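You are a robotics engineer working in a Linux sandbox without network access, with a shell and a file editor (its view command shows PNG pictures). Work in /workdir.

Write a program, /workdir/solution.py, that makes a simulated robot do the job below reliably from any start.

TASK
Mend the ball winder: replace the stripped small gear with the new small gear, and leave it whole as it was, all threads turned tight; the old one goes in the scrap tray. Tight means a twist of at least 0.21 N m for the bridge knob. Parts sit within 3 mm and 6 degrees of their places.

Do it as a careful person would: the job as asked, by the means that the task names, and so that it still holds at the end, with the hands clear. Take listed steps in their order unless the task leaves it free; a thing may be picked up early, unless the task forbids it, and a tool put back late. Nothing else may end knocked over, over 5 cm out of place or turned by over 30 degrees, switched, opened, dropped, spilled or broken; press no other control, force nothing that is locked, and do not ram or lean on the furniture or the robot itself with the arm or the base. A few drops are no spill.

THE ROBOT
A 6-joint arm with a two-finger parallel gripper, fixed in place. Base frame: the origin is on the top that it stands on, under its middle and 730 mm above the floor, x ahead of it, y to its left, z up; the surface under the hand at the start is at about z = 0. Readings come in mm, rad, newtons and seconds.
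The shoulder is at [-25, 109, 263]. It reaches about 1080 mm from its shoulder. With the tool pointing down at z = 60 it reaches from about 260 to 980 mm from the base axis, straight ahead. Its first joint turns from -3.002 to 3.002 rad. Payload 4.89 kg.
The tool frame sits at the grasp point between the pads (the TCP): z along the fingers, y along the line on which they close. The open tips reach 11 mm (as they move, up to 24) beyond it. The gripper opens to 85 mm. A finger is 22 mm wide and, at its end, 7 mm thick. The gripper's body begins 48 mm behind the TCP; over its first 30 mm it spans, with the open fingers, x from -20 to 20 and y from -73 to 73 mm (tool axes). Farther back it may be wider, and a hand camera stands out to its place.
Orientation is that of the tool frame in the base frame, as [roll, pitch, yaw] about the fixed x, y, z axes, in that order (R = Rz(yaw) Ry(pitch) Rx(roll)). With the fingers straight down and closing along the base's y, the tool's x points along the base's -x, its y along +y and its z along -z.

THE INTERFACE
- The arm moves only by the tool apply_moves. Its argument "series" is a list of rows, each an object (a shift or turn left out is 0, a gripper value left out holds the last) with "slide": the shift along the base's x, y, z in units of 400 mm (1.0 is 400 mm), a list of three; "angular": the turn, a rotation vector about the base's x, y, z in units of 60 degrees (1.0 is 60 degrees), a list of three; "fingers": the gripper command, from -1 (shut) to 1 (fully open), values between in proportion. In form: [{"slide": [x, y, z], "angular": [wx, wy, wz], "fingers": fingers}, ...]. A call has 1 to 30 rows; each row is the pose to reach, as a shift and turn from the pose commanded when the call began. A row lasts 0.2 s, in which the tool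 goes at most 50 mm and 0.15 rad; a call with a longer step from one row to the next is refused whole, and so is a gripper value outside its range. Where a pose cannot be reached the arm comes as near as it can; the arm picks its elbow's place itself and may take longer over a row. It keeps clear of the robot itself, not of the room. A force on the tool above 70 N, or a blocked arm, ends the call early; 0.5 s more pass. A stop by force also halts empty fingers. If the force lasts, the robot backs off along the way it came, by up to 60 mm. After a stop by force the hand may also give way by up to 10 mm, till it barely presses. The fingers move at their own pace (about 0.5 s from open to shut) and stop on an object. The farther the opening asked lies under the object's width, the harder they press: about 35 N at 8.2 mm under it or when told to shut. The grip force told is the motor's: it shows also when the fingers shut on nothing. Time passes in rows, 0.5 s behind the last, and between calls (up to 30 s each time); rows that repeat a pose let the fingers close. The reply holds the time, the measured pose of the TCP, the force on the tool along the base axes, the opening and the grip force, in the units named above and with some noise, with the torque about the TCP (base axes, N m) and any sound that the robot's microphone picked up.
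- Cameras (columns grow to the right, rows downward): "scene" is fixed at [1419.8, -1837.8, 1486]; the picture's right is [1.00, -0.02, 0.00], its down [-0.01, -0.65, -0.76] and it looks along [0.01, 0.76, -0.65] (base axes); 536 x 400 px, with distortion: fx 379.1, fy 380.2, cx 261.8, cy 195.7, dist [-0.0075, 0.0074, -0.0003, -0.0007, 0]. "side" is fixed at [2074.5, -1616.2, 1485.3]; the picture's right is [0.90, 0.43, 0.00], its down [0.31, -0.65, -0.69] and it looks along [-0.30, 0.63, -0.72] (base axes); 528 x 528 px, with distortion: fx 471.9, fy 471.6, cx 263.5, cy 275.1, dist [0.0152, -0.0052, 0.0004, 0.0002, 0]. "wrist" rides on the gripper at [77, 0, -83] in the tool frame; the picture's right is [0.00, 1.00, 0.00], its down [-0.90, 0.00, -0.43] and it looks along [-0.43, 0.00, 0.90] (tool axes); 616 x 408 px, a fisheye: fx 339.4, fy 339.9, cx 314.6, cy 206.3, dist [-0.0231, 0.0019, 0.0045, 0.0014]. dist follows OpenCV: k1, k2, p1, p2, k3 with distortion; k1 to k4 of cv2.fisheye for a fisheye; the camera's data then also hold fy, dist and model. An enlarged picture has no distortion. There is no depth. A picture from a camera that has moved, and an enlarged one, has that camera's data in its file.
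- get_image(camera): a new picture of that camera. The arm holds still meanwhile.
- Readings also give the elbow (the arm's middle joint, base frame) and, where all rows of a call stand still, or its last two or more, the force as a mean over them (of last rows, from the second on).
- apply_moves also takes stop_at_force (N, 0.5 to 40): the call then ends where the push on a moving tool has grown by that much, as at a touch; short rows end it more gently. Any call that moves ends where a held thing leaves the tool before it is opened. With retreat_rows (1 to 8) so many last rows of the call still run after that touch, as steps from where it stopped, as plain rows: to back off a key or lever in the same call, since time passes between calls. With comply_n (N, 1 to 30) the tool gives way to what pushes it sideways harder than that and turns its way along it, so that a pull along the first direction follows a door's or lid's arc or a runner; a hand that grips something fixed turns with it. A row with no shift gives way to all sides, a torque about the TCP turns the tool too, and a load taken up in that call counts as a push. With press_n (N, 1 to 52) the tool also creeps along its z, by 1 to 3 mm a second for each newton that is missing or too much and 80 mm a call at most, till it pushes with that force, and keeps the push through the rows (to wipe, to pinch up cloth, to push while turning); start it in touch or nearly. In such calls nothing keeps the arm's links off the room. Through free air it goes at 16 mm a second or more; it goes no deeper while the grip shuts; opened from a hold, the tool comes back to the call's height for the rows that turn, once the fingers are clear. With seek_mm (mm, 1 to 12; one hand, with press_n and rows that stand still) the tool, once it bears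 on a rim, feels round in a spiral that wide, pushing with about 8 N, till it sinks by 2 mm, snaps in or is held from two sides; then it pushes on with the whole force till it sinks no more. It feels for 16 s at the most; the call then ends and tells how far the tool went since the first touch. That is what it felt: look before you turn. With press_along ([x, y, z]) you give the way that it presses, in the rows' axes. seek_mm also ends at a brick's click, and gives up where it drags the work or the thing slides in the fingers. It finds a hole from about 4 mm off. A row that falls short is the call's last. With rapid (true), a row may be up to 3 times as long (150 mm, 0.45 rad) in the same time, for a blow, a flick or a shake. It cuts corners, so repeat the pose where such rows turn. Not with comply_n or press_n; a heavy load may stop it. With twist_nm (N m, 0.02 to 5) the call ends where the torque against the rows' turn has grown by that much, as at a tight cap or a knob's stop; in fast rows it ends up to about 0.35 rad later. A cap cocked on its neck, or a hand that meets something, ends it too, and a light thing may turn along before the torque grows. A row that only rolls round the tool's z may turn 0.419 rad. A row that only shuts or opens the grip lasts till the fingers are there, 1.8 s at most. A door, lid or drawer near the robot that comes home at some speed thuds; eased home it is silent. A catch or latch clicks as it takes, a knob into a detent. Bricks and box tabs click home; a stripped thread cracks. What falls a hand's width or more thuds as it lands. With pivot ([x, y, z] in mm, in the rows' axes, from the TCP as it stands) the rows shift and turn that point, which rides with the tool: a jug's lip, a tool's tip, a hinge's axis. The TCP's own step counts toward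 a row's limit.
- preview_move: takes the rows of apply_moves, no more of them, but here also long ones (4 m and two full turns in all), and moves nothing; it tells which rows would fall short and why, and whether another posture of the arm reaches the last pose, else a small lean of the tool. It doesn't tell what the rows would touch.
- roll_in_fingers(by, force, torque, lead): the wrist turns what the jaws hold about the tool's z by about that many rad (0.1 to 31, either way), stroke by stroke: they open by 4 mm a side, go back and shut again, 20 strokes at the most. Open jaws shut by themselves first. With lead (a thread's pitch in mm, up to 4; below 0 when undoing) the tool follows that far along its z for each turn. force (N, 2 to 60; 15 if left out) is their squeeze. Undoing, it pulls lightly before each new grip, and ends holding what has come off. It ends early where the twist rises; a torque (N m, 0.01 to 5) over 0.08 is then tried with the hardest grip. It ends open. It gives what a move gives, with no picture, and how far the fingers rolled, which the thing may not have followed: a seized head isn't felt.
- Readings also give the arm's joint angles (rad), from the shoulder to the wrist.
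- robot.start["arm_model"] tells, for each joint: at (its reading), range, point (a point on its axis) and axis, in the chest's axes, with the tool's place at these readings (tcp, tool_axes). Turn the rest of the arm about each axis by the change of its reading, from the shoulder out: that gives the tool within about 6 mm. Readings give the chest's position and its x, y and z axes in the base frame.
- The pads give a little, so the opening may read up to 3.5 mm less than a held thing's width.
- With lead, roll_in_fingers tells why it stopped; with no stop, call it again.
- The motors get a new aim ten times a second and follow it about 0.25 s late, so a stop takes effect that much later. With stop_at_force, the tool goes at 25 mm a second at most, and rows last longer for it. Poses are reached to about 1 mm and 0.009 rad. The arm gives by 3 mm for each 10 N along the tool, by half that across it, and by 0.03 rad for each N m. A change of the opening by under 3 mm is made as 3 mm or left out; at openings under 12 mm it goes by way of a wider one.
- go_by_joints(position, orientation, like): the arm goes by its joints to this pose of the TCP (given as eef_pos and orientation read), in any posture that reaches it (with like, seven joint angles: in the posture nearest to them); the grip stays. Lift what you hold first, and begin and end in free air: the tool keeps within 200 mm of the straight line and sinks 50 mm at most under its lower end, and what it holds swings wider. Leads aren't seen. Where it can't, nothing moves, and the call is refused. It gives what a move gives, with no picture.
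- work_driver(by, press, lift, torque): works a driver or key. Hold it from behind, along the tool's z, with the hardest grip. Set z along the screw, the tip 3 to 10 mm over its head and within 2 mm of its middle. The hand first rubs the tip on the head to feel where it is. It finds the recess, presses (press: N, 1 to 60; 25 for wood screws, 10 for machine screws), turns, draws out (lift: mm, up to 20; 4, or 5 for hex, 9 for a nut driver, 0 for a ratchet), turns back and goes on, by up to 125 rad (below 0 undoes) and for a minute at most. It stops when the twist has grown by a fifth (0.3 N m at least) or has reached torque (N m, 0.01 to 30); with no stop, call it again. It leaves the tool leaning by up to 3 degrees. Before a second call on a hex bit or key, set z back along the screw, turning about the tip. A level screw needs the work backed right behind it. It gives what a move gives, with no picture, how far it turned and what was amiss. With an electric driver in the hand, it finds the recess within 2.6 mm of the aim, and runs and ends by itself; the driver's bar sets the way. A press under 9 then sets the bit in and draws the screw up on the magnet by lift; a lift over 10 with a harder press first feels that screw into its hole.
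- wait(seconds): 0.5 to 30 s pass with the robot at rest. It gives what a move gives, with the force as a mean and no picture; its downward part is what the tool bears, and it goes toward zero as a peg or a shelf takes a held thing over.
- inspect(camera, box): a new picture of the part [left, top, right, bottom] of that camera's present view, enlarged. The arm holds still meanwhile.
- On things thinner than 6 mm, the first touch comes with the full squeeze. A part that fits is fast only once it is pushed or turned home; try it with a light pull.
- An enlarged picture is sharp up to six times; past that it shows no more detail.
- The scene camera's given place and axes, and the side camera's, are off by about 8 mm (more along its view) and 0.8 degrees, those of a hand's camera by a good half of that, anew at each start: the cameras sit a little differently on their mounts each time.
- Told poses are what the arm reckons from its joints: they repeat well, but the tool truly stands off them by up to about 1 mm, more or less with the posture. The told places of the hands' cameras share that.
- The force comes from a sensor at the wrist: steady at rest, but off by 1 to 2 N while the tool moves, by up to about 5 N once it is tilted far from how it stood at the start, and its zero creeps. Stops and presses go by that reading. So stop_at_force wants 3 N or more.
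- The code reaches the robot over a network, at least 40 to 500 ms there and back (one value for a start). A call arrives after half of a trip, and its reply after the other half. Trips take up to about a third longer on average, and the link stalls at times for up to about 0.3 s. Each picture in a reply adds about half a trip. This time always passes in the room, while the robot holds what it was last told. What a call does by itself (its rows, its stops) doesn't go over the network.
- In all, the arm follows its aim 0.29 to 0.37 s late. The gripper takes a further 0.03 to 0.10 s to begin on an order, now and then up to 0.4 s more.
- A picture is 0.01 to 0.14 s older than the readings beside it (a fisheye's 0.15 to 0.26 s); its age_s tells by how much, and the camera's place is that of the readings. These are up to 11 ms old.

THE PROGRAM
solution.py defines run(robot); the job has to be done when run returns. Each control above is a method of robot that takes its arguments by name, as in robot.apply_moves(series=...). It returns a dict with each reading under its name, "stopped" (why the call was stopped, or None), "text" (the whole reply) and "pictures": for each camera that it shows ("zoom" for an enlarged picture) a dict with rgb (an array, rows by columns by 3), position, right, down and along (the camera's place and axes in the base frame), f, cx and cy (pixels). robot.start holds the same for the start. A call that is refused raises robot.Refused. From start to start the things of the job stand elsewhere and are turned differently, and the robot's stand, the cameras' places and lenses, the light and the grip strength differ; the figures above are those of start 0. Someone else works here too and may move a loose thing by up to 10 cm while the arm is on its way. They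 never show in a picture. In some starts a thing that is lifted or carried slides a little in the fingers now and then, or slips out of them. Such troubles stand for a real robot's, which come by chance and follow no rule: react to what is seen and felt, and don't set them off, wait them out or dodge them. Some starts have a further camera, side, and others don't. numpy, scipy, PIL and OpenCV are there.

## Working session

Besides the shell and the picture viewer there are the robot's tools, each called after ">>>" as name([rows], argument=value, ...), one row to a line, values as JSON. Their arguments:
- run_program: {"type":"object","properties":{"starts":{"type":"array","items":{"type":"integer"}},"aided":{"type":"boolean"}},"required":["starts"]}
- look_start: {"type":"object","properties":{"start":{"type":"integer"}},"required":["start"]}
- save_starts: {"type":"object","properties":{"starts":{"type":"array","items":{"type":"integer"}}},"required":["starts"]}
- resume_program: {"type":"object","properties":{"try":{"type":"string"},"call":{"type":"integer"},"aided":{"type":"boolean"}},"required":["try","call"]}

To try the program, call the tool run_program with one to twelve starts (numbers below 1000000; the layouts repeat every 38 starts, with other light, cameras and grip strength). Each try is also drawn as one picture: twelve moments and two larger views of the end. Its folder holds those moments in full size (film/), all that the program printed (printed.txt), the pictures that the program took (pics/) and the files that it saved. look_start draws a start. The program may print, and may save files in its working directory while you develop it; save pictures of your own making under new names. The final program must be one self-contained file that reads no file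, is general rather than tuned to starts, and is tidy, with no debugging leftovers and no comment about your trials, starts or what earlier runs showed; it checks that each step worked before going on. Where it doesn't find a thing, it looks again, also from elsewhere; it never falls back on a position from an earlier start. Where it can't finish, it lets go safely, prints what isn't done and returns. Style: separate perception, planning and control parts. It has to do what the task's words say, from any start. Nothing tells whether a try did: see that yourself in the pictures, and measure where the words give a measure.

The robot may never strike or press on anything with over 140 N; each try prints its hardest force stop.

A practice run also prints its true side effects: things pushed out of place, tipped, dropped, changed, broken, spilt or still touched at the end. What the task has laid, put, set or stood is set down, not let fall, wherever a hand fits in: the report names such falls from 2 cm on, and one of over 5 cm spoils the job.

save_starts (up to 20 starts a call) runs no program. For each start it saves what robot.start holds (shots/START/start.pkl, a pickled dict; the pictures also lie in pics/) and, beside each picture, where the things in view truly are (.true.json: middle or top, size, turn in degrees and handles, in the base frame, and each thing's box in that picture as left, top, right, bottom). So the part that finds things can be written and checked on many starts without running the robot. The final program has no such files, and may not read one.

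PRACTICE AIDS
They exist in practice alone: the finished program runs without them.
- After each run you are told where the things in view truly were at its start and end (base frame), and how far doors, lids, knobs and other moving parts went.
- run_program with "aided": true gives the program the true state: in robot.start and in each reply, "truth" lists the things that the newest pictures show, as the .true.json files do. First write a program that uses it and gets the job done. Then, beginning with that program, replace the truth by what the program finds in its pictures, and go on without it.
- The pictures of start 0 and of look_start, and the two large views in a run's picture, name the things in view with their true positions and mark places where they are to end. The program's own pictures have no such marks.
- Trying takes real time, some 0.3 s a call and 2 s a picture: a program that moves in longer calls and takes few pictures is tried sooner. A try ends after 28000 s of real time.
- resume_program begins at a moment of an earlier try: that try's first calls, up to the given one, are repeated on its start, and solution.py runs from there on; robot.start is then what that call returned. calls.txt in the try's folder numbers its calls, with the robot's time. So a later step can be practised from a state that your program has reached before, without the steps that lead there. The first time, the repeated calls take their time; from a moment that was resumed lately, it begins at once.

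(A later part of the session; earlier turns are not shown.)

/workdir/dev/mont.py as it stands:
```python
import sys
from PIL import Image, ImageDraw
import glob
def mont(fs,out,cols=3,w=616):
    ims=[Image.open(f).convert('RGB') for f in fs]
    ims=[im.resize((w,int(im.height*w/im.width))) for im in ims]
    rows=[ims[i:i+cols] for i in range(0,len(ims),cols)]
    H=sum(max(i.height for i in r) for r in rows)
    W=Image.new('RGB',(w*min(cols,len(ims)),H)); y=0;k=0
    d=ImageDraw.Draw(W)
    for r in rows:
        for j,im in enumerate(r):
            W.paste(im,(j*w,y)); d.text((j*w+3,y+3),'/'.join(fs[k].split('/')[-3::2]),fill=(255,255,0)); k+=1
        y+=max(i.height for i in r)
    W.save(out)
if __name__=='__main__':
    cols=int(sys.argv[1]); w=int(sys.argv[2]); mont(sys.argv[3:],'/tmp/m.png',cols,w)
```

>>> run_program(starts=[1,2,3,4,5,6,7,9,10,11,12,13], aided=true)

```text
start 1: the program crashed; ended at 8 s after 5 calls; force stops 0; side effects: none; picture: runs/021_start1/film.png
truly, at the start (base frame, mm): wooden gear middle [265.0, 525.0, 58.0], turned 90.0 degrees; new small gear middle [435.0, 164.0, 27.0], turned -21.0 degrees; gear bridge middle [265.0, 486.0, 61.0], turned 90.0 degrees; platter middle [265.0, 430.0, 75.0], turned 90.0 degrees; winding cone middle [265.0, 430.0, 122.0], turned 90.0 degrees; bridge knob middle [265.0, 362.0, 75.0], turned 90.0 degrees; bridge knob middle [265.0, 610.0, 75.0], turned 90.0 degrees; winder crank middle [288.0, 525.0, 95.0], turned 90.0 degrees; end cap middle [265.0, 430.0, 174.0], turned 90.0 degrees; stripped small gear middle [265.0, 430.0, 52.0], turned 90.0 degrees; winder scrap top [292.0, 706.0, 13.0], turned 94.0 degrees; ball winder leaflet middle [7.0, 480.0, 213.0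], turned 90.0 degrees; ball winder base middle [265.0, 475.0, 93.0], turned 90.0 degrees
truly, at the end (base frame, mm): wooden gear middle [265.0, 525.0, 58.0], turned 90.0 degrees; new small gear middle [435.0, 164.0, 27.0], turned -21.0 degrees; gear bridge middle [265.0, 486.0, 61.0], turned 90.0 degrees; platter middle [265.0, 430.0, 75.0], turned 90.0 degrees; winding cone middle [265.0, 430.0, 122.0], turned 90.0 degrees; bridge knob middle [265.0, 362.0, 75.0], turned 90.0 degrees; bridge knob middle [265.0, 610.0, 75.0], turned 90.0 degrees; winder crank middle [288.0, 525.0, 95.0], turned 90.0 degrees; end cap middle [265.0, 430.0, 174.0], turned 90.0 degrees; stripped small gear middle [265.0, 430.0, 52.0], turned 90.0 degrees; winder scrap top [292.0, 706.0, 13.0], turned 94.0 degrees; ball winder base middle [265.0, 475.0, 93.0], turned 90.0 degrees; ball winder kit board middle [310.0, 480.0, 5.0], turned 90.0 degrees; ball winder leaflet middle [7.0, 480.0, 213.0], turned 90.0 degrees
start 0.0 p [-11.2 519.3 344. ] yaw -0.0 f [0.0, 0.0, 0.0] t [0.0, 0.0, 0.0] w 85.1 0.1  
[294. 280. 315.]
STOP | clock: 7.6 ; p: [307.6, 308.0, 334.0] ; o: [3.136, -0.014, -3.142] ; f: [-0.4, 0.3, 0.1] ; torque: [-0.03, -0.07, 0.0] ; width: 85.1 ; gf: 0.0 ; the upper arm leant on something, up to 52 N ; hardest press of base, trunk or arm so far: 46 N ; stops so far: 1 ; stopped in row 5: the arm was blocked (upper arm on something outside); the commanded pose is now the measured one
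Traceback (most recent call last):
  File "solution.py", line 142, in run
    a.move(p,R,step=50,astep=.149,hold=1); a.pic(f'cal{i}'); brief(a,'v')
    ~~~~~~^^^^^^^^^^^^^^^^^^^^^^^^^^^^^^^
  File "solution.py", line 37, in move
    o=s.call('apply_moves',series=rows,**k)
  File "solution.py", line 21, in call
    if o.get('stopped') and not ('stop_at_force' in k or 'twist_nm' in k or name=='roll_in_fingers' or 'press_n' in k): s.show('STOP'); raise RuntimeError('stop')
                                                                                                                                        ^^^^^^^^^^^^^^^^^^^^^^^^^^
RuntimeError: stop

start 2: the program crashed; ended at 1 s after 1 calls; force stops 0; side effects: none; picture: runs/021_start2/film.png
truly, at the start (base frame, mm): wooden gear middle [215.0, 575.0, 58.0], turned 90.0 degrees; new small gear middle [384.0, 296.0, 27.0], turned -14.0 degrees; gear bridge middle [215.0, 536.0, 61.0], turned 90.0 degrees; platter middle [215.0, 480.0, 75.0], turned 90.0 degrees; winding cone middle [215.0, 480.0, 122.0], turned 90.0 degrees; bridge knob middle [215.0, 412.0, 75.0], turned 90.0 degrees; winder crank middle [238.0, 575.0, 95.0], turned 90.0 degrees; end cap middle [215.0, 480.0, 174.0], turned 90.0 degrees; stripped small gear middle [215.0, 480.0, 52.0], turned 90.0 degrees; ball winder leaflet middle [-43.0, 530.0, 213.0], turned 90.0 degrees
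truly, at the end (base frame, mm): wooden gear middle [215.0, 575.0, 58.0], turned 90.0 degrees; new small gear middle [384.0, 296.0, 27.0], turned -14.0 degrees; gear bridge middle [215.0, 536.0, 61.0], turned 90.0 degrees; platter middle [215.0, 480.0, 75.0], turned 90.0 degrees; winding cone middle [215.0, 480.0, 122.0], turned 90.0 degrees; bridge knob middle [215.0, 412.0, 75.0], turned 90.0 degrees; winder crank middle [238.0, 575.0, 95.0], turned 90.0 degrees; end cap middle [215.0, 480.0, 174.0], turned 90.0 degrees; stripped small gear middle [215.0, 480.0, 52.0], turned 90.0 degrees; ball winder leaflet middle [-43.0, 530.0, 213.0], turned 90.0 degrees
start 0.0 p [-144.2  359.8  368.9] yaw 0.0 f [0.0, 0.0, 0.0] t [0.0, 0.0, 0.0] w 85.3 0.0  
REACH | clock: 1.0 ; p: [-144.5, 359.9, 373.4] ; o: [3.142, 0.0, -3.141] ; f: [-0.1, -0.4, -0.5] ; torque: [0.06, -0.02, -0.01] ; width: 85.3 ; gf: 0.0 ; out of reach, approached as far as the arm can: row 1 (row 1: the arm would meet the robot's body; short by 25.0 mm and 0.0 rad)
dict_keys(['stopped', 'text', 'clock', 'eef_pos', 'orientation', 'ft_force', 'torque', 'width', 'gripper_force', 'joint angles', 'elbow', 'out of reach, approached as far as the arm can', "joints allow a turn about the tool's z of", 'chest position', 'chest axes', 'truth', 'pictures'])
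Traceback (most recent call last):
  File "solution.py", line 134, in run
    a.move([a.p[0],a.p[1],max(430,a.p[2])],DOWN,fingers=85,hold=1); a.pic('rise')
    ~~~~~~^^^^^^^^^^^^^^^^^^^^^^^^^^^^^^^^^^^^^^^^^^^^^^^^^^^^^^^^
  File "solution.py", line 37, in move
    o=s.call('apply_moves',series=rows,**k)
  File "solution.py", line 19, in call
    if name=='apply_moves' and 'out of reach' in o['text']: s.show('REACH'); print(o.keys()); raise RuntimeError('reach')
                                                                                              ^^^^^^^^^^^^^^^^^^^^^^^^^^^
RuntimeError: reach

start 3: the program crashed; ended at 7 s after 5 calls; force stops 0; side effects: none; picture: runs/021_start3/film.png
truly, at the start (base frame, mm): wooden gear middle [265.0, 525.0, 58.0], turned 90.0 degrees; new small gear middle [301.0, 223.0, 27.0], turned 84.0 degrees; gear bridge middle [265.0, 486.0, 61.0], turned 90.0 degrees; platter middle [265.0, 430.0, 75.0], turned 90.0 degrees; winding cone middle [265.0, 430.0, 122.0], turned 90.0 degrees; bridge knob middle [265.0, 362.0, 75.0], turned 90.0 degrees; bridge knob middle [265.0, 610.0, 75.0], turned 90.0 degrees; winder crank middle [288.0, 525.0, 95.0], turned 90.0 degrees; end cap middle [265.0, 430.0, 174.0], turned 90.0 degrees; stripped small gear middle [265.0, 430.0, 52.0], turned 90.0 degrees; winder scrap top [370.0, 770.0, 13.0], turned 90.0 degrees; ball winder leaflet middle [3.0, 480.0, 213.0], turned 90.0 degrees
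truly, at the end (base frame, mm): wooden gear middle [265.0, 525.0, 58.0], turned 90.0 degrees; new small gear middle [301.0, 223.0, 27.0], turned 84.0 degrees; gear bridge middle [265.0, 486.0, 61.0], turned 90.0 degrees; platter middle [265.0, 430.0, 75.0], turned 90.0 degrees; winding cone middle [265.0, 430.0, 122.0], turned 90.0 degrees; bridge knob middle [265.0, 362.0, 75.0], turned 90.0 degrees; bridge knob middle [265.0, 610.0, 75.0], turned 90.0 degrees; winder crank middle [288.0, 525.0, 95.0], turned 90.0 degrees; end cap middle [265.0, 430.0, 174.0], turned 90.0 degrees; stripped small gear middle [265.0, 430.0, 52.0], turned 90.0 degrees; winder scrap top [370.0, 770.0, 13.0], turned 90.0 degrees; ball winder base middle [265.0, 475.0, 93.0], turned 90.0 degrees; ball winder kit board middle [310.0, 480.0, 5.0], turned 90.0 degrees; ball winder leaflet middle [3.0, 480.0, 213.0], turned 90.0 degrees
start 0.0 p [ 25.5 559.7 444.5] yaw -0.1 f [0.0, 0.0, 0.0] t [0.0, 0.0, 0.0] w 85.0 0.2  
[294. 280. 315.]
STOP | clock: 6.6 ; p: [307.5, 308.4, 334.7] ; o: [3.14, -0.009, 3.14] ; f: [-1.0, 0.3, 0.3] ; torque: [-0.05, -0.14, 0.01] ; width: 85.0 ; gf: 0.0 ; the upper arm leant on something, up to 39 N ; hardest press of base, trunk or arm so far: 38 N ; stops so far: 1 ; stopped in row 5: the arm was blocked (upper arm on something outside); the commanded pose is now the measured one
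Traceback (most recent call last):
  File "solution.py", line 142, in run
    a.move(p,R,step=50,astep=.149,hold=1); a.pic(f'cal{i}'); brief(a,'v')
    ~~~~~~^^^^^^^^^^^^^^^^^^^^^^^^^^^^^^^
  File "solution.py", line 37, in move
    o=s.call('apply_moves',series=rows,**k)
  File "solution.py", line 21, in call
    if o.get('stopped') and not ('stop_at_force' in k or 'twist_nm' in k or name=='roll_in_fingers' or 'press_n' in k): s.show('STOP'); raise RuntimeError('stop')
                                                                                                                                        ^^^^^^^^^^^^^^^^^^^^^^^^^^
RuntimeError: stop

start 4: the program crashed; ended at 1 s after 1 calls; force stops 0; side effects: none; picture: runs/021_start4/film.png
truly, at the start (base frame, mm): wooden gear middle [265.0, 525.0, 58.0], turned 90.0 degrees; new small gear middle [316.0, 166.0, 27.0], turned -80.0 degrees; gear bridge middle [265.0, 486.0, 61.0], turned 90.0 degrees; platter middle [265.0, 430.0, 75.0], turned 90.0 degrees; winding cone middle [265.0, 430.0, 122.0], turned 90.0 degrees; bridge knob middle [265.0, 362.0, 75.0], turned 90.0 degrees; winder crank middle [288.0, 525.0, 95.0], turned 90.0 degrees; end cap middle [265.0, 430.0, 174.0], turned 90.0 degrees; stripped small gear middle [265.0, 430.0, 52.0], turned 90.0 degrees; winder scrap top [370.0, 770.0, 13.0], turned 90.0 degrees; ball winder leaflet middle [7.0, 480.0, 213.0], turned 90.0 degrees
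truly, at the end (base frame, mm): wooden gear middle [265.0, 525.0, 58.0], turned 90.0 degrees; new small gear middle [316.0, 166.0, 27.0], turned -80.0 degrees; gear bridge middle [265.0, 486.0, 61.0], turned 90.0 degrees; platter middle [265.0, 430.0, 75.0], turned 90.0 degrees; winding cone middle [265.0, 430.0, 122.0], turned 90.0 degrees; bridge knob middle [265.0, 362.0, 75.0], turned 90.0 degrees; winder crank middle [288.0, 525.0, 95.0], turned 90.0 degrees; end cap middle [265.0, 430.0, 174.0], turned 90.0 degrees; stripped small gear middle [265.0, 430.0, 52.0], turned 90.0 degrees; winder scrap top [370.0, 770.0, 13.0], turned 90.0 degrees; ball winder leaflet middle [7.0, 480.0, 213.0], turned 90.0 degrees
start 0.0 p [-87.1 378.  396.9] yaw 0.0 f [0.0, 0.0, 0.0] t [0.0, 0.0, 0.0] w 85.3 0.1  
REACH | clock: 0.9 ; p: [-87.2, 378.0, 411.7] ; o: [3.14, 0.002, 3.142] ; f: [-0.2, -0.6, -0.6] ; torque: [0.07, -0.02, -0.04] ; width: 85.3 ; gf: 0.0 ; out of reach, approached as far as the arm can: row 1 (row 1: the arm would meet the robot's body; short by 18.0 mm and 0.0 rad)
dict_keys(['stopped', 'text', 'clock', 'eef_pos', 'orientation', 'ft_force', 'torque', 'width', 'gripper_force', 'joint angles', 'elbow', 'out of reach, approached as far as the arm can', "joints allow a turn about the tool's z of", 'chest position', 'chest axes', 'truth', 'pictures'])
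Traceback (most recent call last):
  File "solution.py", line 134, in run
    a.move([a.p[0],a.p[1],max(430,a.p[2])],DOWN,fingers=85,hold=1); a.pic('rise')
    ~~~~~~^^^^^^^^^^^^^^^^^^^^^^^^^^^^^^^^^^^^^^^^^^^^^^^^^^^^^^^^
  File "solution.py", line 37, in move
    o=s.call('apply_moves',series=rows,**k)
  File "solution.py", line 19, in call
    if name=='apply_moves' and 'out of reach' in o['text']: s.show('REACH'); print(o.keys()); raise RuntimeError('reach')
                                                                                              ^^^^^^^^^^^^^^^^^^^^^^^^^^^
RuntimeError: reach

start 5: the program ran to its end; ended at 22 s after 16 calls; force stops 0; side effects: none; picture: runs/021_start5/film.png
truly, at the start (base frame, mm): wooden gear middle [265.0, 575.0, 58.0], turned 90.0 degrees; new small gear middle [442.0, 335.0, 27.0], turned 58.0 degrees; gear bridge middle [265.0, 536.0, 61.0], turned 90.0 degrees; platter middle [265.0, 480.0, 75.0], turned 90.0 degrees; winding cone middle [265.0, 480.0, 122.0], turned 90.0 degrees; bridge knob middle [265.0, 412.0, 75.0], turned 90.0 degrees; bridge knob middle [265.0, 660.0, 75.0], turned 90.0 degrees; winder crank middle [288.0, 575.0, 95.0], turned 90.0 degrees; end cap middle [265.0, 480.0, 174.0], turned 90.0 degrees; stripped small gear middle [265.0, 480.0, 52.0], turned 90.0 degrees; winder scrap top [370.0, 820.0, 13.0], turned 90.0 degrees; ball winder leaflet middle [5.0, 529.0, 213.0], turned 89.0 degrees
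truly, at the end (base frame, mm): wooden gear middle [265.0, 575.0, 58.0], turned 90.0 degrees; new small gear middle [442.0, 335.0, 27.0], turned 58.0 degrees; gear bridge middle [265.0, 536.0, 61.0], turned 90.0 degrees; platter middle [265.0, 480.0, 75.0], turned 90.0 degrees; winding cone middle [265.0, 480.0, 122.0], turned 90.0 degrees; bridge knob middle [265.0, 412.0, 75.0], turned 90.0 degrees; bridge knob middle [265.0, 660.0, 75.0], turned 90.0 degrees; winder crank middle [288.0, 575.0, 95.0], turned 90.0 degrees; end cap middle [265.0, 480.0, 174.0], turned 90.0 degrees; stripped small gear middle [265.0, 480.0, 52.0], turned 90.0 degrees; winder scrap top [370.0, 820.0, 13.0], turned 90.0 degrees; ball winder kit board middle [310.0, 530.0, 5.0], turned 90.0 degrees; ball winder base middle [265.0, 525.0, 93.0], turned 90.0 degrees; scrap tray middle [370.0, 820.0, 23.0], turned 90.0 degrees; ball winder leaflet middle [5.0, 529.0, 213.0], turned 89.0 degrees
start 0.0 p [-66.7 556.5 412. ] yaw -0.0 f [0.0, 0.0, 0.0] t [0.0, 0.0, 0.0] w 85.2 0.1  
[294. 330. 315.]
v 6.1 p [294.4 329.5 315. ] yaw -0.0 f [0.4, 0.6, 0.1] t [-0.1, 0.06, 0.01] w 85.2 0.0  
[294. 710. 315.]
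v 8.8 p [293.5 710.  314.6] yaw -0.0 f [0.0, -0.2, -0.2] t [0.02, 0.0, 0.0] w 85.2 0.0  
[265. 525. 278.]
v 11.6 p [264.7 525.  277.5] yaw -70.1 f [0.1, -0.1, -0.2] t [0.01, 0.03, -0.01] w 85.2 0.0  
[265. 525. 278.]
v 16.1 p [265.3 525.4 278. ] yaw 70.1 f [-0.2, 0.4, -0.6] t [-0.06, -0.03, 0.01] w 85.2 0.0  
[272. 525. 249.]
v 19.0 p [272.2 524.4 248.6] yaw -0.1 f [0.2, 0.2, 0.1] t [-0.05, 0.01, 0.0] w 85.2 0.1  
[460. 525. 176.]
v 21.4 p [460.4 524.7 176.3] yaw 0.1 f [2.8, -2.6, -5.4] t [0.28, 0.77, -0.31] w 85.2 0.2

start 6: the program ran to its end; ended at 23 s after 16 calls; force stops 0; side effects: none; picture: runs/021_start6/film.png
truly, at the start (base frame, mm): wooden gear middle [265.0, 575.0, 58.0], turned 90.0 degrees; new small gear middle [341.0, 233.0, 27.0], turned -52.0 degrees; gear bridge middle [265.0, 536.0, 61.0], turned 90.0 degrees; platter middle [265.0, 480.0, 75.0], turned 90.0 degrees; winding cone middle [265.0, 480.0, 122.0], turned 90.0 degrees; bridge knob middle [265.0, 412.0, 75.0], turned 90.0 degrees; bridge knob middle [265.0, 660.0, 75.0], turned 90.0 degrees; winder crank middle [288.0, 575.0, 95.0], turned 90.0 degrees; end cap middle [265.0, 480.0, 174.0], turned 90.0 degrees; stripped small gear middle [265.0, 480.0, 52.0], turned 90.0 degrees; winder scrap top [370.0, 820.0, 13.0], turned 90.0 degrees; ball winder leaflet middle [9.0, 531.0, 213.0], turned 91.0 degrees
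truly, at the end (base frame, mm): wooden gear middle [265.0, 575.0, 58.0], turned 90.0 degrees; new small gear middle [341.0, 233.0, 27.0], turned -52.0 degrees; gear bridge middle [265.0, 536.0, 61.0], turned 90.0 degrees; platter middle [265.0, 480.0, 75.0], turned 90.0 degrees; winding cone middle [265.0, 480.0, 122.0], turned 90.0 degrees; bridge knob middle [265.0, 412.0, 75.0], turned 90.0 degrees; bridge knob middle [265.0, 660.0, 75.0], turned 90.0 degrees; winder crank middle [288.0, 575.0, 95.0], turned 90.0 degrees; end cap middle [265.0, 480.0, 174.0], turned 90.0 degrees; stripped small gear middle [265.0, 480.0, 52.0], turned 90.0 degrees; winder scrap top [370.0, 820.0, 13.0], turned 90.0 degrees; ball winder kit board middle [310.0, 530.0, 5.0], turned 90.0 degrees; ball winder base middle [265.0, 525.0, 93.0], turned 90.0 degrees; scrap tray middle [370.0, 820.0, 23.0], turned 90.0 degrees; ball winder leaflet middle [9.0, 531.0, 213.0], turned 91.0 degrees
start 0.0 p [-86.8 466.3 405.9] yaw -0.0 f [0.0, 0.0, 0.0] t [0.0, 0.0, 0.0] w 85.1 0.1  
[294. 330. 315.]
v 6.5 p [294.1 330.1 315.2] yaw -0.0 f [0.2, 0.3, 0.0] t [-0.04, 0.02, 0.01] w 85.1 0.1  
[294. 710. 315.]
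v 9.4 p [294.1 710.  314.4] yaw -0.0 f [0.2, 0.2, 0.4] t [-0.03, 0.0, 0.0] w 85.1 0.0  
[265. 525. 278.]
v 12.4 p [264.8 524.5 277.8] yaw -69.7 f [0.3, 0.8, 0.3] t [-0.11, 0.06, -0.01] w 85.1 0.0  
[265. 525. 278.]
v 17.1 p [265.2 525.  277.6] yaw 70.1 f [0.1, 0.4, 0.4] t [-0.05, 0.01, 0.0] w 85.1 0.0  
[272. 525. 249.]
v 20.2 p [272.6 525.  248.4] yaw -0.0 f [-0.1, 0.4, 0.4] t [-0.05, -0.02, 0.02] w 85.1 0.1  
[460. 525. 176.]
v 22.9 p [460.6 524.9 175.7] yaw 0.1 f [1.1, 1.1, 1.8] t [-0.1, -0.14, 0.19] w 85.1 0.1

start 7: the program crashed; ended at 7 s after 5 calls; force stops 0; side effects: none; picture: runs/021_start7/film.png
truly, at the start (base frame, mm): wooden gear middle [265.0, 475.0, 58.0], turned 90.0 degrees; new small gear middle [391.0, 114.0, 27.0], turned 60.0 degrees; gear bridge middle [265.0, 436.0, 61.0], turned 90.0 degrees; platter middle [265.0, 380.0, 75.0], turned 90.0 degrees; winding cone middle [265.0, 380.0, 122.0], turned 90.0 degrees; bridge knob middle [265.0, 312.0, 75.0], turned 90.0 degrees; bridge knob middle [265.0, 560.0, 75.0], turned 90.0 degrees; winder crank middle [288.0, 475.0, 95.0], turned 90.0 degrees; end cap middle [265.0, 380.0, 174.0], turned 90.0 degrees; stripped small gear middle [265.0, 380.0, 52.0], turned 90.0 degrees; winder scrap top [370.0, 720.0, 13.0], turned 90.0 degrees; ball winder base middle [265.0, 425.0, 93.0], turned 90.0 degrees; ball winder kit board middle [310.0, 430.0, 5.0], turned 90.0 degrees; scrap tray middle [370.0, 720.0, 23.0], turned 90.0 degrees
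truly, at the end (base frame, mm): wooden gear middle [265.0, 475.0, 58.0], turned 90.0 degrees; new small gear middle [391.0, 114.0, 27.0], turned 60.0 degrees; gear bridge middle [265.0, 436.0, 61.0], turned 90.0 degrees; platter middle [265.0, 380.0, 75.0], turned 90.0 degrees; winding cone middle [265.0, 380.0, 122.0], turned 90.0 degrees; bridge knob middle [265.0, 312.0, 75.0], turned 90.0 degrees; bridge knob middle [265.0, 560.0, 75.0], turned 90.0 degrees; winder crank middle [288.0, 475.0, 95.0], turned 90.0 degrees; end cap middle [265.0, 380.0, 174.0], turned 90.0 degrees; stripped small gear middle [265.0, 380.0, 52.0], turned 90.0 degrees; winder scrap top [370.0, 720.0, 13.0], turned 90.0 degrees; ball winder base middle [265.0, 425.0, 93.0], turned 90.0 degrees; ball winder leaflet middle [7.0, 430.0, 213.0], turned 90.0 degrees; ball winder kit board middle [310.0, 430.0, 5.0], turned 90.0 degrees
start 0.0 p [403.7 494.8 387.1] yaw 0.0 f [0.0, 0.0, 0.0] t [0.0, 0.0, 0.0] w 85.2 0.1  
[294. 230. 315.]
STOP | clock: 7.1 ; p: [309.2, 315.3, 361.2] ; o: [3.137, -0.01, 3.141] ; f: [-0.2, -0.1, 0.1] ; torque: [0.01, -0.03, -0.01] ; width: 85.2 ; gf: 0.1 ; the upper arm leant on something, up to 71 N ; hardest press of base, trunk or arm so far: 66 N ; stops so far: 1 ; stopped in row 5: the arm was blocked (upper arm on something outside); the commanded pose is now the measured one
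Traceback (most recent call last):
  File "solution.py", line 142, in run
    a.move(p,R,step=50,astep=.149,hold=1); a.pic(f'cal{i}'); brief(a,'v')
    ~~~~~~^^^^^^^^^^^^^^^^^^^^^^^^^^^^^^^
  File "solution.py", line 37, in move
    o=s.call('apply_moves',series=rows,**k)
  File "solution.py", line 21, in call
    if o.get('stopped') and not ('stop_at_force' in k or 'twist_nm' in k or name=='roll_in_fingers' or 'press_n' in k): s.show('STOP'); raise RuntimeError('stop')
                                                                                                                                        ^^^^^^^^^^^^^^^^^^^^^^^^^^
RuntimeError: stop

start 9: the program crashed; ended at 5 s after 5 calls; force stops 0; side effects: none; picture: runs/021_start9/film.png
truly, at the start (base frame, mm): wooden gear middle [265.0, 525.0, 58.0], turned 90.0 degrees; new small gear middle [460.0, 262.0, 27.0], turned -84.0 degrees; gear bridge middle [265.0, 486.0, 61.0], turned 90.0 degrees; platter middle [265.0, 430.0, 75.0], turned 90.0 degrees; winding cone middle [265.0, 430.0, 122.0], turned 90.0 degrees; bridge knob middle [265.0, 362.0, 75.0], turned 90.0 degrees; bridge knob middle [265.0, 610.0, 75.0], turned 90.0 degrees; winder crank middle [288.0, 525.0, 95.0], turned 90.0 degrees; end cap middle [265.0, 430.0, 174.0], turned 90.0 degrees; stripped small gear middle [265.0, 430.0, 52.0], turned 90.0 degrees; winder scrap top [370.0, 770.0, 13.0], turned 90.0 degrees; ball winder leaflet middle [7.0, 480.0, 213.0], turned 90.0 degrees; ball winder base middle [265.0, 475.0, 93.0], turned 90.0 degrees; ball winder kit board middle [310.0, 480.0, 5.0], turned 90.0 degrees
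truly, at the end (base frame, mm): wooden gear middle [265.0, 525.0, 58.0], turned 90.0 degrees; new small gear middle [460.0, 262.0, 27.0], turned -84.0 degrees; gear bridge middle [265.0, 486.0, 61.0], turned 90.0 degrees; platter middle [265.0, 430.0, 75.0], turned 90.0 degrees; winding cone middle [265.0, 430.0, 122.0], turned 90.0 degrees; bridge knob middle [265.0, 362.0, 75.0], turned 90.0 degrees; bridge knob middle [265.0, 610.0, 75.0], turned 90.0 degrees; winder crank middle [288.0, 525.0, 95.0], turned 90.0 degrees; end cap middle [265.0, 430.0, 174.0], turned 90.0 degrees; stripped small gear middle [265.0, 430.0, 52.0], turned 90.0 degrees; winder scrap top [370.0, 770.0, 13.0], turned 90.0 degrees; ball winder base middle [265.0, 475.0, 93.0], turned 90.0 degrees; ball winder kit board middle [310.0, 480.0, 5.0], turned 90.0 degrees; ball winder leaflet middle [7.0, 480.0, 213.0], turned 90.0 degrees
start 0.0 p [274.4 411.9 415.5] yaw -0.1 f [0.0, 0.0, 0.0] t [0.0, 0.0, 0.0] w 85.3 0.0  
[294. 280. 315.]
STOP | clock: 4.9 ; p: [306.5, 309.7, 335.7] ; o: [3.138, -0.014, 3.14] ; f: [-0.5, 0.2, 0.7] ; torque: [-0.05, -0.07, 0.0] ; width: 85.3 ; gf: 0.0 ; the upper arm leant on something, up to 51 N ; hardest press of base, trunk or arm so far: 44 N ; stops so far: 1 ; stopped in row 5: the arm was blocked (upper arm on something outside); the commanded pose is now the measured one
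Traceback (most recent call last):
  File "solution.py", line 142, in run
    a.move(p,R,step=50,astep=.149,hold=1); a.pic(f'cal{i}'); brief(a,'v')
    ~~~~~~^^^^^^^^^^^^^^^^^^^^^^^^^^^^^^^
  File "solution.py", line 37, in move
    o=s.call('apply_moves',series=rows,**k)
  File "solution.py", line 21, in call
    if o.get('stopped') and not ('stop_at_force' in k or 'twist_nm' in k or name=='roll_in_fingers' or 'press_n' in k): s.show('STOP'); raise RuntimeError('stop')
                                                                                                                                        ^^^^^^^^^^^^^^^^^^^^^^^^^^
RuntimeError: stop

start 10: the program ran to its end; ended at 21 s after 16 calls; force stops 0; side effects: none; picture: runs/021_start10/film.png
truly, at the start (base frame, mm): wooden gear middle [215.0, 575.0, 58.0], turned 90.0 degrees; new small gear middle [257.0, 310.0, 27.0], turned 30.0 degrees; gear bridge middle [215.0, 536.0, 61.0], turned 90.0 degrees; platter middle [215.0, 480.0, 75.0], turned 90.0 degrees; winding cone middle [215.0, 480.0, 122.0], turned 90.0 degrees; bridge knob middle [215.0, 412.0, 75.0], turned 90.0 degrees; bridge knob middle [215.0, 660.0, 75.0], turned 90.0 degrees; winder crank middle [238.0, 575.0, 95.0], turned 90.0 degrees; end cap middle [215.0, 480.0, 174.0], turned 90.0 degrees; stripped small gear middle [215.0, 480.0, 52.0], turned 90.0 degrees; winder scrap top [320.0, 820.0, 13.0], turned 90.0 degrees
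truly, at the end (base frame, mm): wooden gear middle [215.0, 575.0, 58.0], turned 90.0 degrees; new small gear middle [257.0, 310.0, 27.0], turned 30.0 degrees; gear bridge middle [215.0, 536.0, 61.0], turned 90.0 degrees; platter middle [215.0, 480.0, 75.0], turned 90.0 degrees; winding cone middle [215.0, 480.0, 122.0], turned 90.0 degrees; bridge knob middle [215.0, 412.0, 75.0], turned 90.0 degrees; bridge knob middle [215.0, 660.0, 75.0], turned 90.0 degrees; winder crank middle [238.0, 575.0, 95.0], turned 90.0 degrees; end cap middle [215.0, 480.0, 174.0], turned 90.0 degrees; stripped small gear middle [215.0, 480.0, 52.0], turned 90.0 degrees; winder scrap top [320.0, 820.0, 13.0], turned 90.0 degrees; ball winder kit board middle [260.0, 530.0, 5.0], turned 90.0 degrees; ball winder base middle [215.0, 525.0, 93.0], turned 90.0 degrees; scrap tray middle [320.0, 820.0, 23.0], turned 90.0 degrees; ball winder leaflet middle [-43.0, 530.0, 213.0], turned 90.0 degrees
start 0.0 p [385.4 274.4 390.9] yaw 0.0 f [0.0, 0.0, 0.0] t [0.0, 0.0, 0.0] w 85.2 0.0  
[244. 330. 315.]
v 5.1 p [244.1 329.9 315.4] yaw 0.0 f [0.6, -0.3, 0.4] t [0.03, 0.07, 0.0] w 85.2 0.0  
[244. 710. 315.]
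v 7.8 p [243.9 710.2 315.1] yaw 0.0 f [0.0, 0.0, 0.4] t [0.01, 0.0, -0.01] w 85.2 0.0  
[215. 525. 278.]
v 10.7 p [215.4 524.8 278.2] yaw -70.1 f [-0.1, 0.2, 0.3] t [-0.04, -0.01, 0.0] w 85.2 0.1  
[215. 525. 278.]
v 15.2 p [215.3 525.  278. ] yaw 69.9 f [0.4, 0.1, 0.2] t [-0.01, 0.04, -0.02] w 85.2 0.0  
[222. 525. 249.]
v 18.1 p [222.8 525.4 249.3] yaw -0.2 f [0.4, 0.6, 0.5] t [-0.09, 0.05, 0.0] w 85.2 0.1  
[410. 525. 176.]
v 20.6 p [410.3 524.7 175.6] yaw -0.1 f [3.0, -1.4, 1.3] t [0.14, 0.14, -0.13] w 85.2 0.0

start 11: the program crashed; ended at 5 s after 5 calls; force stops 0; side effects: none; picture: runs/021_start11/film.png
truly, at the start (base frame, mm): wooden gear middle [265.0, 475.0, 58.0], turned 90.0 degrees; new small gear middle [389.0, 429.0, 27.0], turned -47.0 degrees; gear bridge middle [265.0, 436.0, 61.0], turned 90.0 degrees; platter middle [265.0, 380.0, 75.0], turned 90.0 degrees; winding cone middle [265.0, 380.0, 122.0], turned 90.0 degrees; bridge knob middle [265.0, 312.0, 75.0], turned 90.0 degrees; bridge knob middle [265.0, 560.0, 75.0], turned 90.0 degrees; winder crank middle [288.0, 475.0, 95.0], turned 90.0 degrees; end cap middle [265.0, 380.0, 174.0], turned 90.0 degrees; stripped small gear middle [265.0, 380.0, 52.0], turned 90.0 degrees; winder scrap top [370.0, 720.0, 13.0], turned 90.0 degrees; ball winder base middle [265.0, 425.0, 93.0], turned 90.0 degrees; ball winder leaflet middle [7.0, 430.0, 213.0], turned 90.0 degrees; ball winder kit board middle [310.0, 430.0, 5.0], turned 90.0 degrees
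truly, at the end (base frame, mm): wooden gear middle [265.0, 475.0, 58.0], turned 90.0 degrees; new small gear middle [389.0, 429.0, 27.0], turned -47.0 degrees; gear bridge middle [265.0, 436.0, 61.0], turned 90.0 degrees; platter middle [265.0, 380.0, 75.0], turned 90.0 degrees; winding cone middle [265.0, 380.0, 122.0], turned 90.0 degrees; bridge knob middle [265.0, 312.0, 75.0], turned 90.0 degrees; bridge knob middle [265.0, 560.0, 75.0], turned 90.0 degrees; winder crank middle [288.0, 475.0, 95.0], turned 90.0 degrees; end cap middle [265.0, 380.0, 174.0], turned 90.0 degrees; stripped small gear middle [265.0, 380.0, 52.0], turned 90.0 degrees; winder scrap top [370.0, 720.0, 13.0], turned 90.0 degrees; ball winder base middle [265.0, 425.0, 93.0], turned 90.0 degrees; ball winder leaflet middle [7.0, 430.0, 213.0], turned 90.0 degrees; ball winder kit board middle [310.0, 430.0, 5.0], turned 90.0 degrees
start 0.0 p [310.5 389.3 375.1] yaw -0.0 f [0.0, 0.0, 0.0] t [0.0, 0.0, 0.0] w 85.2 0.1  
[294. 230. 315.]
STOP | clock: 5.2 ; p: [308.5, 315.3, 362.1] ; o: [3.138, -0.012, 3.141] ; f: [-0.2, -0.2, 0.7] ; torque: [0.01, -0.03, 0.01] ; width: 85.2 ; gf: 0.0 ; the upper arm leant on something, up to 45 N ; hardest press of base, trunk or arm so far: 42 N ; stops so far: 1 ; stopped in row 5: the arm was blocked (upper arm on something outside); the commanded pose is now the measured one
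Traceback (most recent call last):
  File "solution.py", line 142, in run
    a.move(p,R,step=50,astep=.149,hold=1); a.pic(f'cal{i}'); brief(a,'v')
    ~~~~~~^^^^^^^^^^^^^^^^^^^^^^^^^^^^^^^
  File "solution.py", line 37, in move
    o=s.call('apply_moves',series=rows,**k)
  File "solution.py", line 21, in call
    if o.get('stopped') and not ('stop_at_force' in k or 'twist_nm' in k or name=='roll_in_fingers' or 'press_n' in k): s.show('STOP'); raise RuntimeError('stop')
                                                                                                                                        ^^^^^^^^^^^^^^^^^^^^^^^^^^
RuntimeError: stop

start 12: the program crashed; ended at 7 s after 5 calls; force stops 0; side effects: none; picture: runs/021_start12/film.png
truly, at the start (base frame, mm): wooden gear middle [265.0, 525.0, 58.0], turned 90.0 degrees; new small gear middle [415.0, 210.0, 27.0], turned 42.0 degrees; gear bridge middle [265.0, 486.0, 61.0], turned 90.0 degrees; platter middle [265.0, 430.0, 75.0], turned 90.0 degrees; winding cone middle [265.0, 430.0, 122.0], turned 90.0 degrees; bridge knob middle [265.0, 362.0, 75.0], turned 90.0 degrees; bridge knob middle [265.0, 610.0, 75.0], turned 90.0 degrees; winder crank middle [288.0, 525.0, 95.0], turned 90.0 degrees; end cap middle [265.0, 430.0, 174.0], turned 90.0 degrees; stripped small gear middle [265.0, 430.0, 52.0], turned 90.0 degrees; winder scrap top [244.0, 707.0, 13.0], turned 173.0 degrees; ball winder leaflet middle [7.0, 480.0, 213.0], turned 90.0 degrees; ball winder base middle [265.0, 475.0, 93.0], turned 90.0 degrees; ball winder kit board middle [310.0, 480.0, 5.0], turned 90.0 degrees; scrap tray middle [244.0, 707.0, 23.0], turned 173.0 degrees
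truly, at the end (base frame, mm): wooden gear middle [265.0, 525.0, 58.0], turned 90.0 degrees; new small gear middle [415.0, 210.0, 27.0], turned 42.0 degrees; gear bridge middle [265.0, 486.0, 61.0], turned 90.0 degrees; platter middle [265.0, 430.0, 75.0], turned 90.0 degrees; winding cone middle [265.0, 430.0, 122.0], turned 90.0 degrees; bridge knob middle [265.0, 362.0, 75.0], turned 90.0 degrees; bridge knob middle [265.0, 610.0, 75.0], turned 90.0 degrees; winder crank middle [288.0, 525.0, 95.0], turned 90.0 degrees; end cap middle [265.0, 430.0, 174.0], turned 90.0 degrees; stripped small gear middle [265.0, 430.0, 52.0], turned 90.0 degrees; winder scrap top [244.0, 707.0, 13.0], turned 173.0 degrees; ball winder base middle [265.0, 475.0, 93.0], turned 90.0 degrees; ball winder kit board middle [310.0, 480.0, 5.0], turned 90.0 degrees; ball winder leaflet middle [7.0, 480.0, 213.0], turned 90.0 degrees
start 0.0 p [148.1 494.8 340.7] yaw 0.0 f [0.0, 0.0, 0.0] t [0.0, 0.0, 0.0] w 85.2 0.1  
[294. 280. 315.]
STOP | clock: 6.7 ; p: [307.1, 308.4, 334.3] ; o: [3.141, -0.009, 3.141] ; f: [-0.5, 0.4, 0.1] ; torque: [-0.05, -0.09, 0.0] ; width: 85.2 ; gf: 0.1 ; the upper arm leant on something, up to 54 N ; hardest press of base, trunk or arm so far: 47 N ; stops so far: 1 ; stopped in row 5: the arm was blocked; the commanded pose is now the measured one
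Traceback (most recent call last):
  File "solution.py", line 142, in run
    a.move(p,R,step=50,astep=.149,hold=1); a.pic(f'cal{i}'); brief(a,'v')
    ~~~~~~^^^^^^^^^^^^^^^^^^^^^^^^^^^^^^^
  File "solution.py", line 37, in move
    o=s.call('apply_moves',series=rows,**k)
  File "solution.py", line 21, in call
    if o.get('stopped') and not ('stop_at_force' in k or 'twist_nm' in k or name=='roll_in_fingers' or 'press_n' in k): s.show('STOP'); raise RuntimeError('stop')
                                                                                                                                        ^^^^^^^^^^^^^^^^^^^^^^^^^^
RuntimeError: stop

start 13: the program crashed; ended at 6 s after 5 calls; force stops 0; side effects: none; picture: runs/021_start13/film.png
truly, at the start (base frame, mm): wooden gear middle [265.0, 475.0, 58.0], turned 90.0 degrees; new small gear middle [411.0, 220.0, 27.0], turned 99.0 degrees; gear bridge middle [265.0, 436.0, 61.0], turned 90.0 degrees; platter middle [265.0, 380.0, 75.0], turned 90.0 degrees; winding cone middle [265.0, 380.0, 122.0], turned 90.0 degrees; bridge knob middle [265.0, 312.0, 75.0], turned 90.0 degrees; bridge knob middle [265.0, 560.0, 75.0], turned 90.0 degrees; winder crank middle [288.0, 475.0, 95.0], turned 90.0 degrees; end cap middle [265.0, 380.0, 174.0], turned 90.0 degrees; stripped small gear middle [265.0, 380.0, 52.0], turned 90.0 degrees; winder scrap top [370.0, 720.0, 13.0], turned 90.0 degrees; ball winder base middle [265.0, 425.0, 93.0], turned 90.0 degrees; ball winder kit board middle [310.0, 430.0, 5.0], turned 90.0 degrees; ball winder leaflet middle [7.0, 430.0, 213.0], turned 90.0 degrees
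truly, at the end (base frame, mm): wooden gear middle [265.0, 475.0, 58.0], turned 90.0 degrees; new small gear middle [411.0, 220.0, 27.0], turned 99.0 degrees; gear bridge middle [265.0, 436.0, 61.0], turned 90.0 degrees; platter middle [265.0, 380.0, 75.0], turned 90.0 degrees; winding cone middle [265.0, 380.0, 122.0], turned 90.0 degrees; bridge knob middle [265.0, 312.0, 75.0], turned 90.0 degrees; bridge knob middle [265.0, 560.0, 75.0], turned 90.0 degrees; winder crank middle [288.0, 475.0, 95.0], turned 90.0 degrees; end cap middle [265.0, 380.0, 174.0], turned 90.0 degrees; stripped small gear middle [265.0, 380.0, 52.0], turned 90.0 degrees; winder scrap top [370.0, 720.0, 13.0], turned 90.0 degrees; ball winder base middle [265.0, 425.0, 93.0], turned 90.0 degrees; ball winder leaflet middle [7.0, 430.0, 213.0], turned 90.0 degrees; ball winder kit board middle [310.0, 430.0, 5.0], turned 90.0 degrees
start 0.0 p [366.3 359.  341.8] yaw 0.1 f [0.0, 0.0, 0.0] t [0.0, 0.0, 0.0] w 85.0 0.0  
[294. 230. 315.]
STOP | clock: 5.7 ; p: [309.0, 316.6, 363.0] ; o: [3.135, -0.009, -3.14] ; f: [-0.3, 0.2, 0.1] ; torque: [-0.03, -0.04, 0.01] ; width: 85.0 ; gf: 0.0 ; the upper arm leant on something, up to 57 N ; hardest press of base, trunk or arm so far: 48 N ; stops so far: 1 ; stopped in row 5: the arm was blocked (upper arm on something outside); the commanded pose is now the measured one
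Traceback (most recent call last):
  File "solution.py", line 142, in run
    a.move(p,R,step=50,astep=.149,hold=1); a.pic(f'cal{i}'); brief(a,'v')
    ~~~~~~^^^^^^^^^^^^^^^^^^^^^^^^^^^^^^^
  File "solution.py", line 37, in move
    o=s.call('apply_moves',series=rows,**k)
  File "solution.py", line 21, in call
    if o.get('stopped') and not ('stop_at_force' in k or 'twist_nm' in k or name=='roll_in_fingers' or 'press_n' in k): s.show('STOP'); raise RuntimeError('stop')
                                                                                                                                        ^^^^^^^^^^^^^^^^^^^^^^^^^^
RuntimeError: stop
```

```bash
ls /workdir/runs
```

```text
003_start0
004_start0
005_start0
006_start0
007_start0
008_start0
009_start0
010_start0
011_start8
012_start8
013_start8
014_start8
015_start8
016_start8
017_start8
018_start8
019_start8
020_start8
021_start1
021_start10
021_start11
021_start12
021_start13
021_start2
021_start3
021_start4
021_start5
021_start6
021_start7
021_start9
```

```bash
cd /workdir && ls runs/021_start7 runs/021_start7/film; python3 -c "
import pickle
s=pickle.load(open('shots/0/start.pkl','rb')); print(s['arm_model']); print(s['joint angles'], s['elbow'])
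"; python3 dev/mont.py 2 900 $(ls runs/021_start7/film/*.png | tail -3)
```

```text
runs/021_start7:
calls.txt
film
film.png
pics
printed.txt
solution.py
v_000_rise.pkl
v_001_look.pkl

runs/021_start7/film:
00_0s.png
01_0s.png
02_0s.png
03_7s.png
04_7s.png
05_7s.png
06_7s.png
07_7s.png
08_7s.png
09_7s.png
10_7s.png
11_7s.png
{'at': [0.66148, 0.12776, 0.0, 1.67831, 1.80659, 1.57149, 0.66514], 'range': [[-2.96706, 2.96706], [-1.65806, 1.95477], [0.0, 0.0], [0.03491, 2.86234], [-1.15192, 4.76475], [-2.96706, 2.96706], [-3.05433, 3.05433]], 'point': [[60.0, 0.0, 0.0], [-24.8, 108.9, 0.0], [-24.8, 108.9, 0.0], [98.4, 38.8, 421.6], [399.2, 272.9, 330.2], [321.2, 373.2, 330.2], [400.2, 434.6, 230.3]], 'axis': [[0.0, 0.0, 1.0], [-0.6143, 0.7891, 0.0], [0.0, 0.0, 0.0], [-0.6143, 0.7891, 0.0], [0.6143, -0.7891, 0.0], [-0.7891, -0.6143, -0.0005], [0.0009, -0.0003, -1.0]], 'slides': [False, False, False, False, False, False, False], 'tcp': [400.3, 434.5, 88.2], 'tool_axes': [[-1.0, 0.0036, -0.0009], [0.0036, 1.0, -0.0003], [0.0009, -0.0003, -1.0]]}
[0.661, 0.127, 0.0, 1.679, 1.806, 1.571, 0.665] [97.8, 38.9, 685.0]
```

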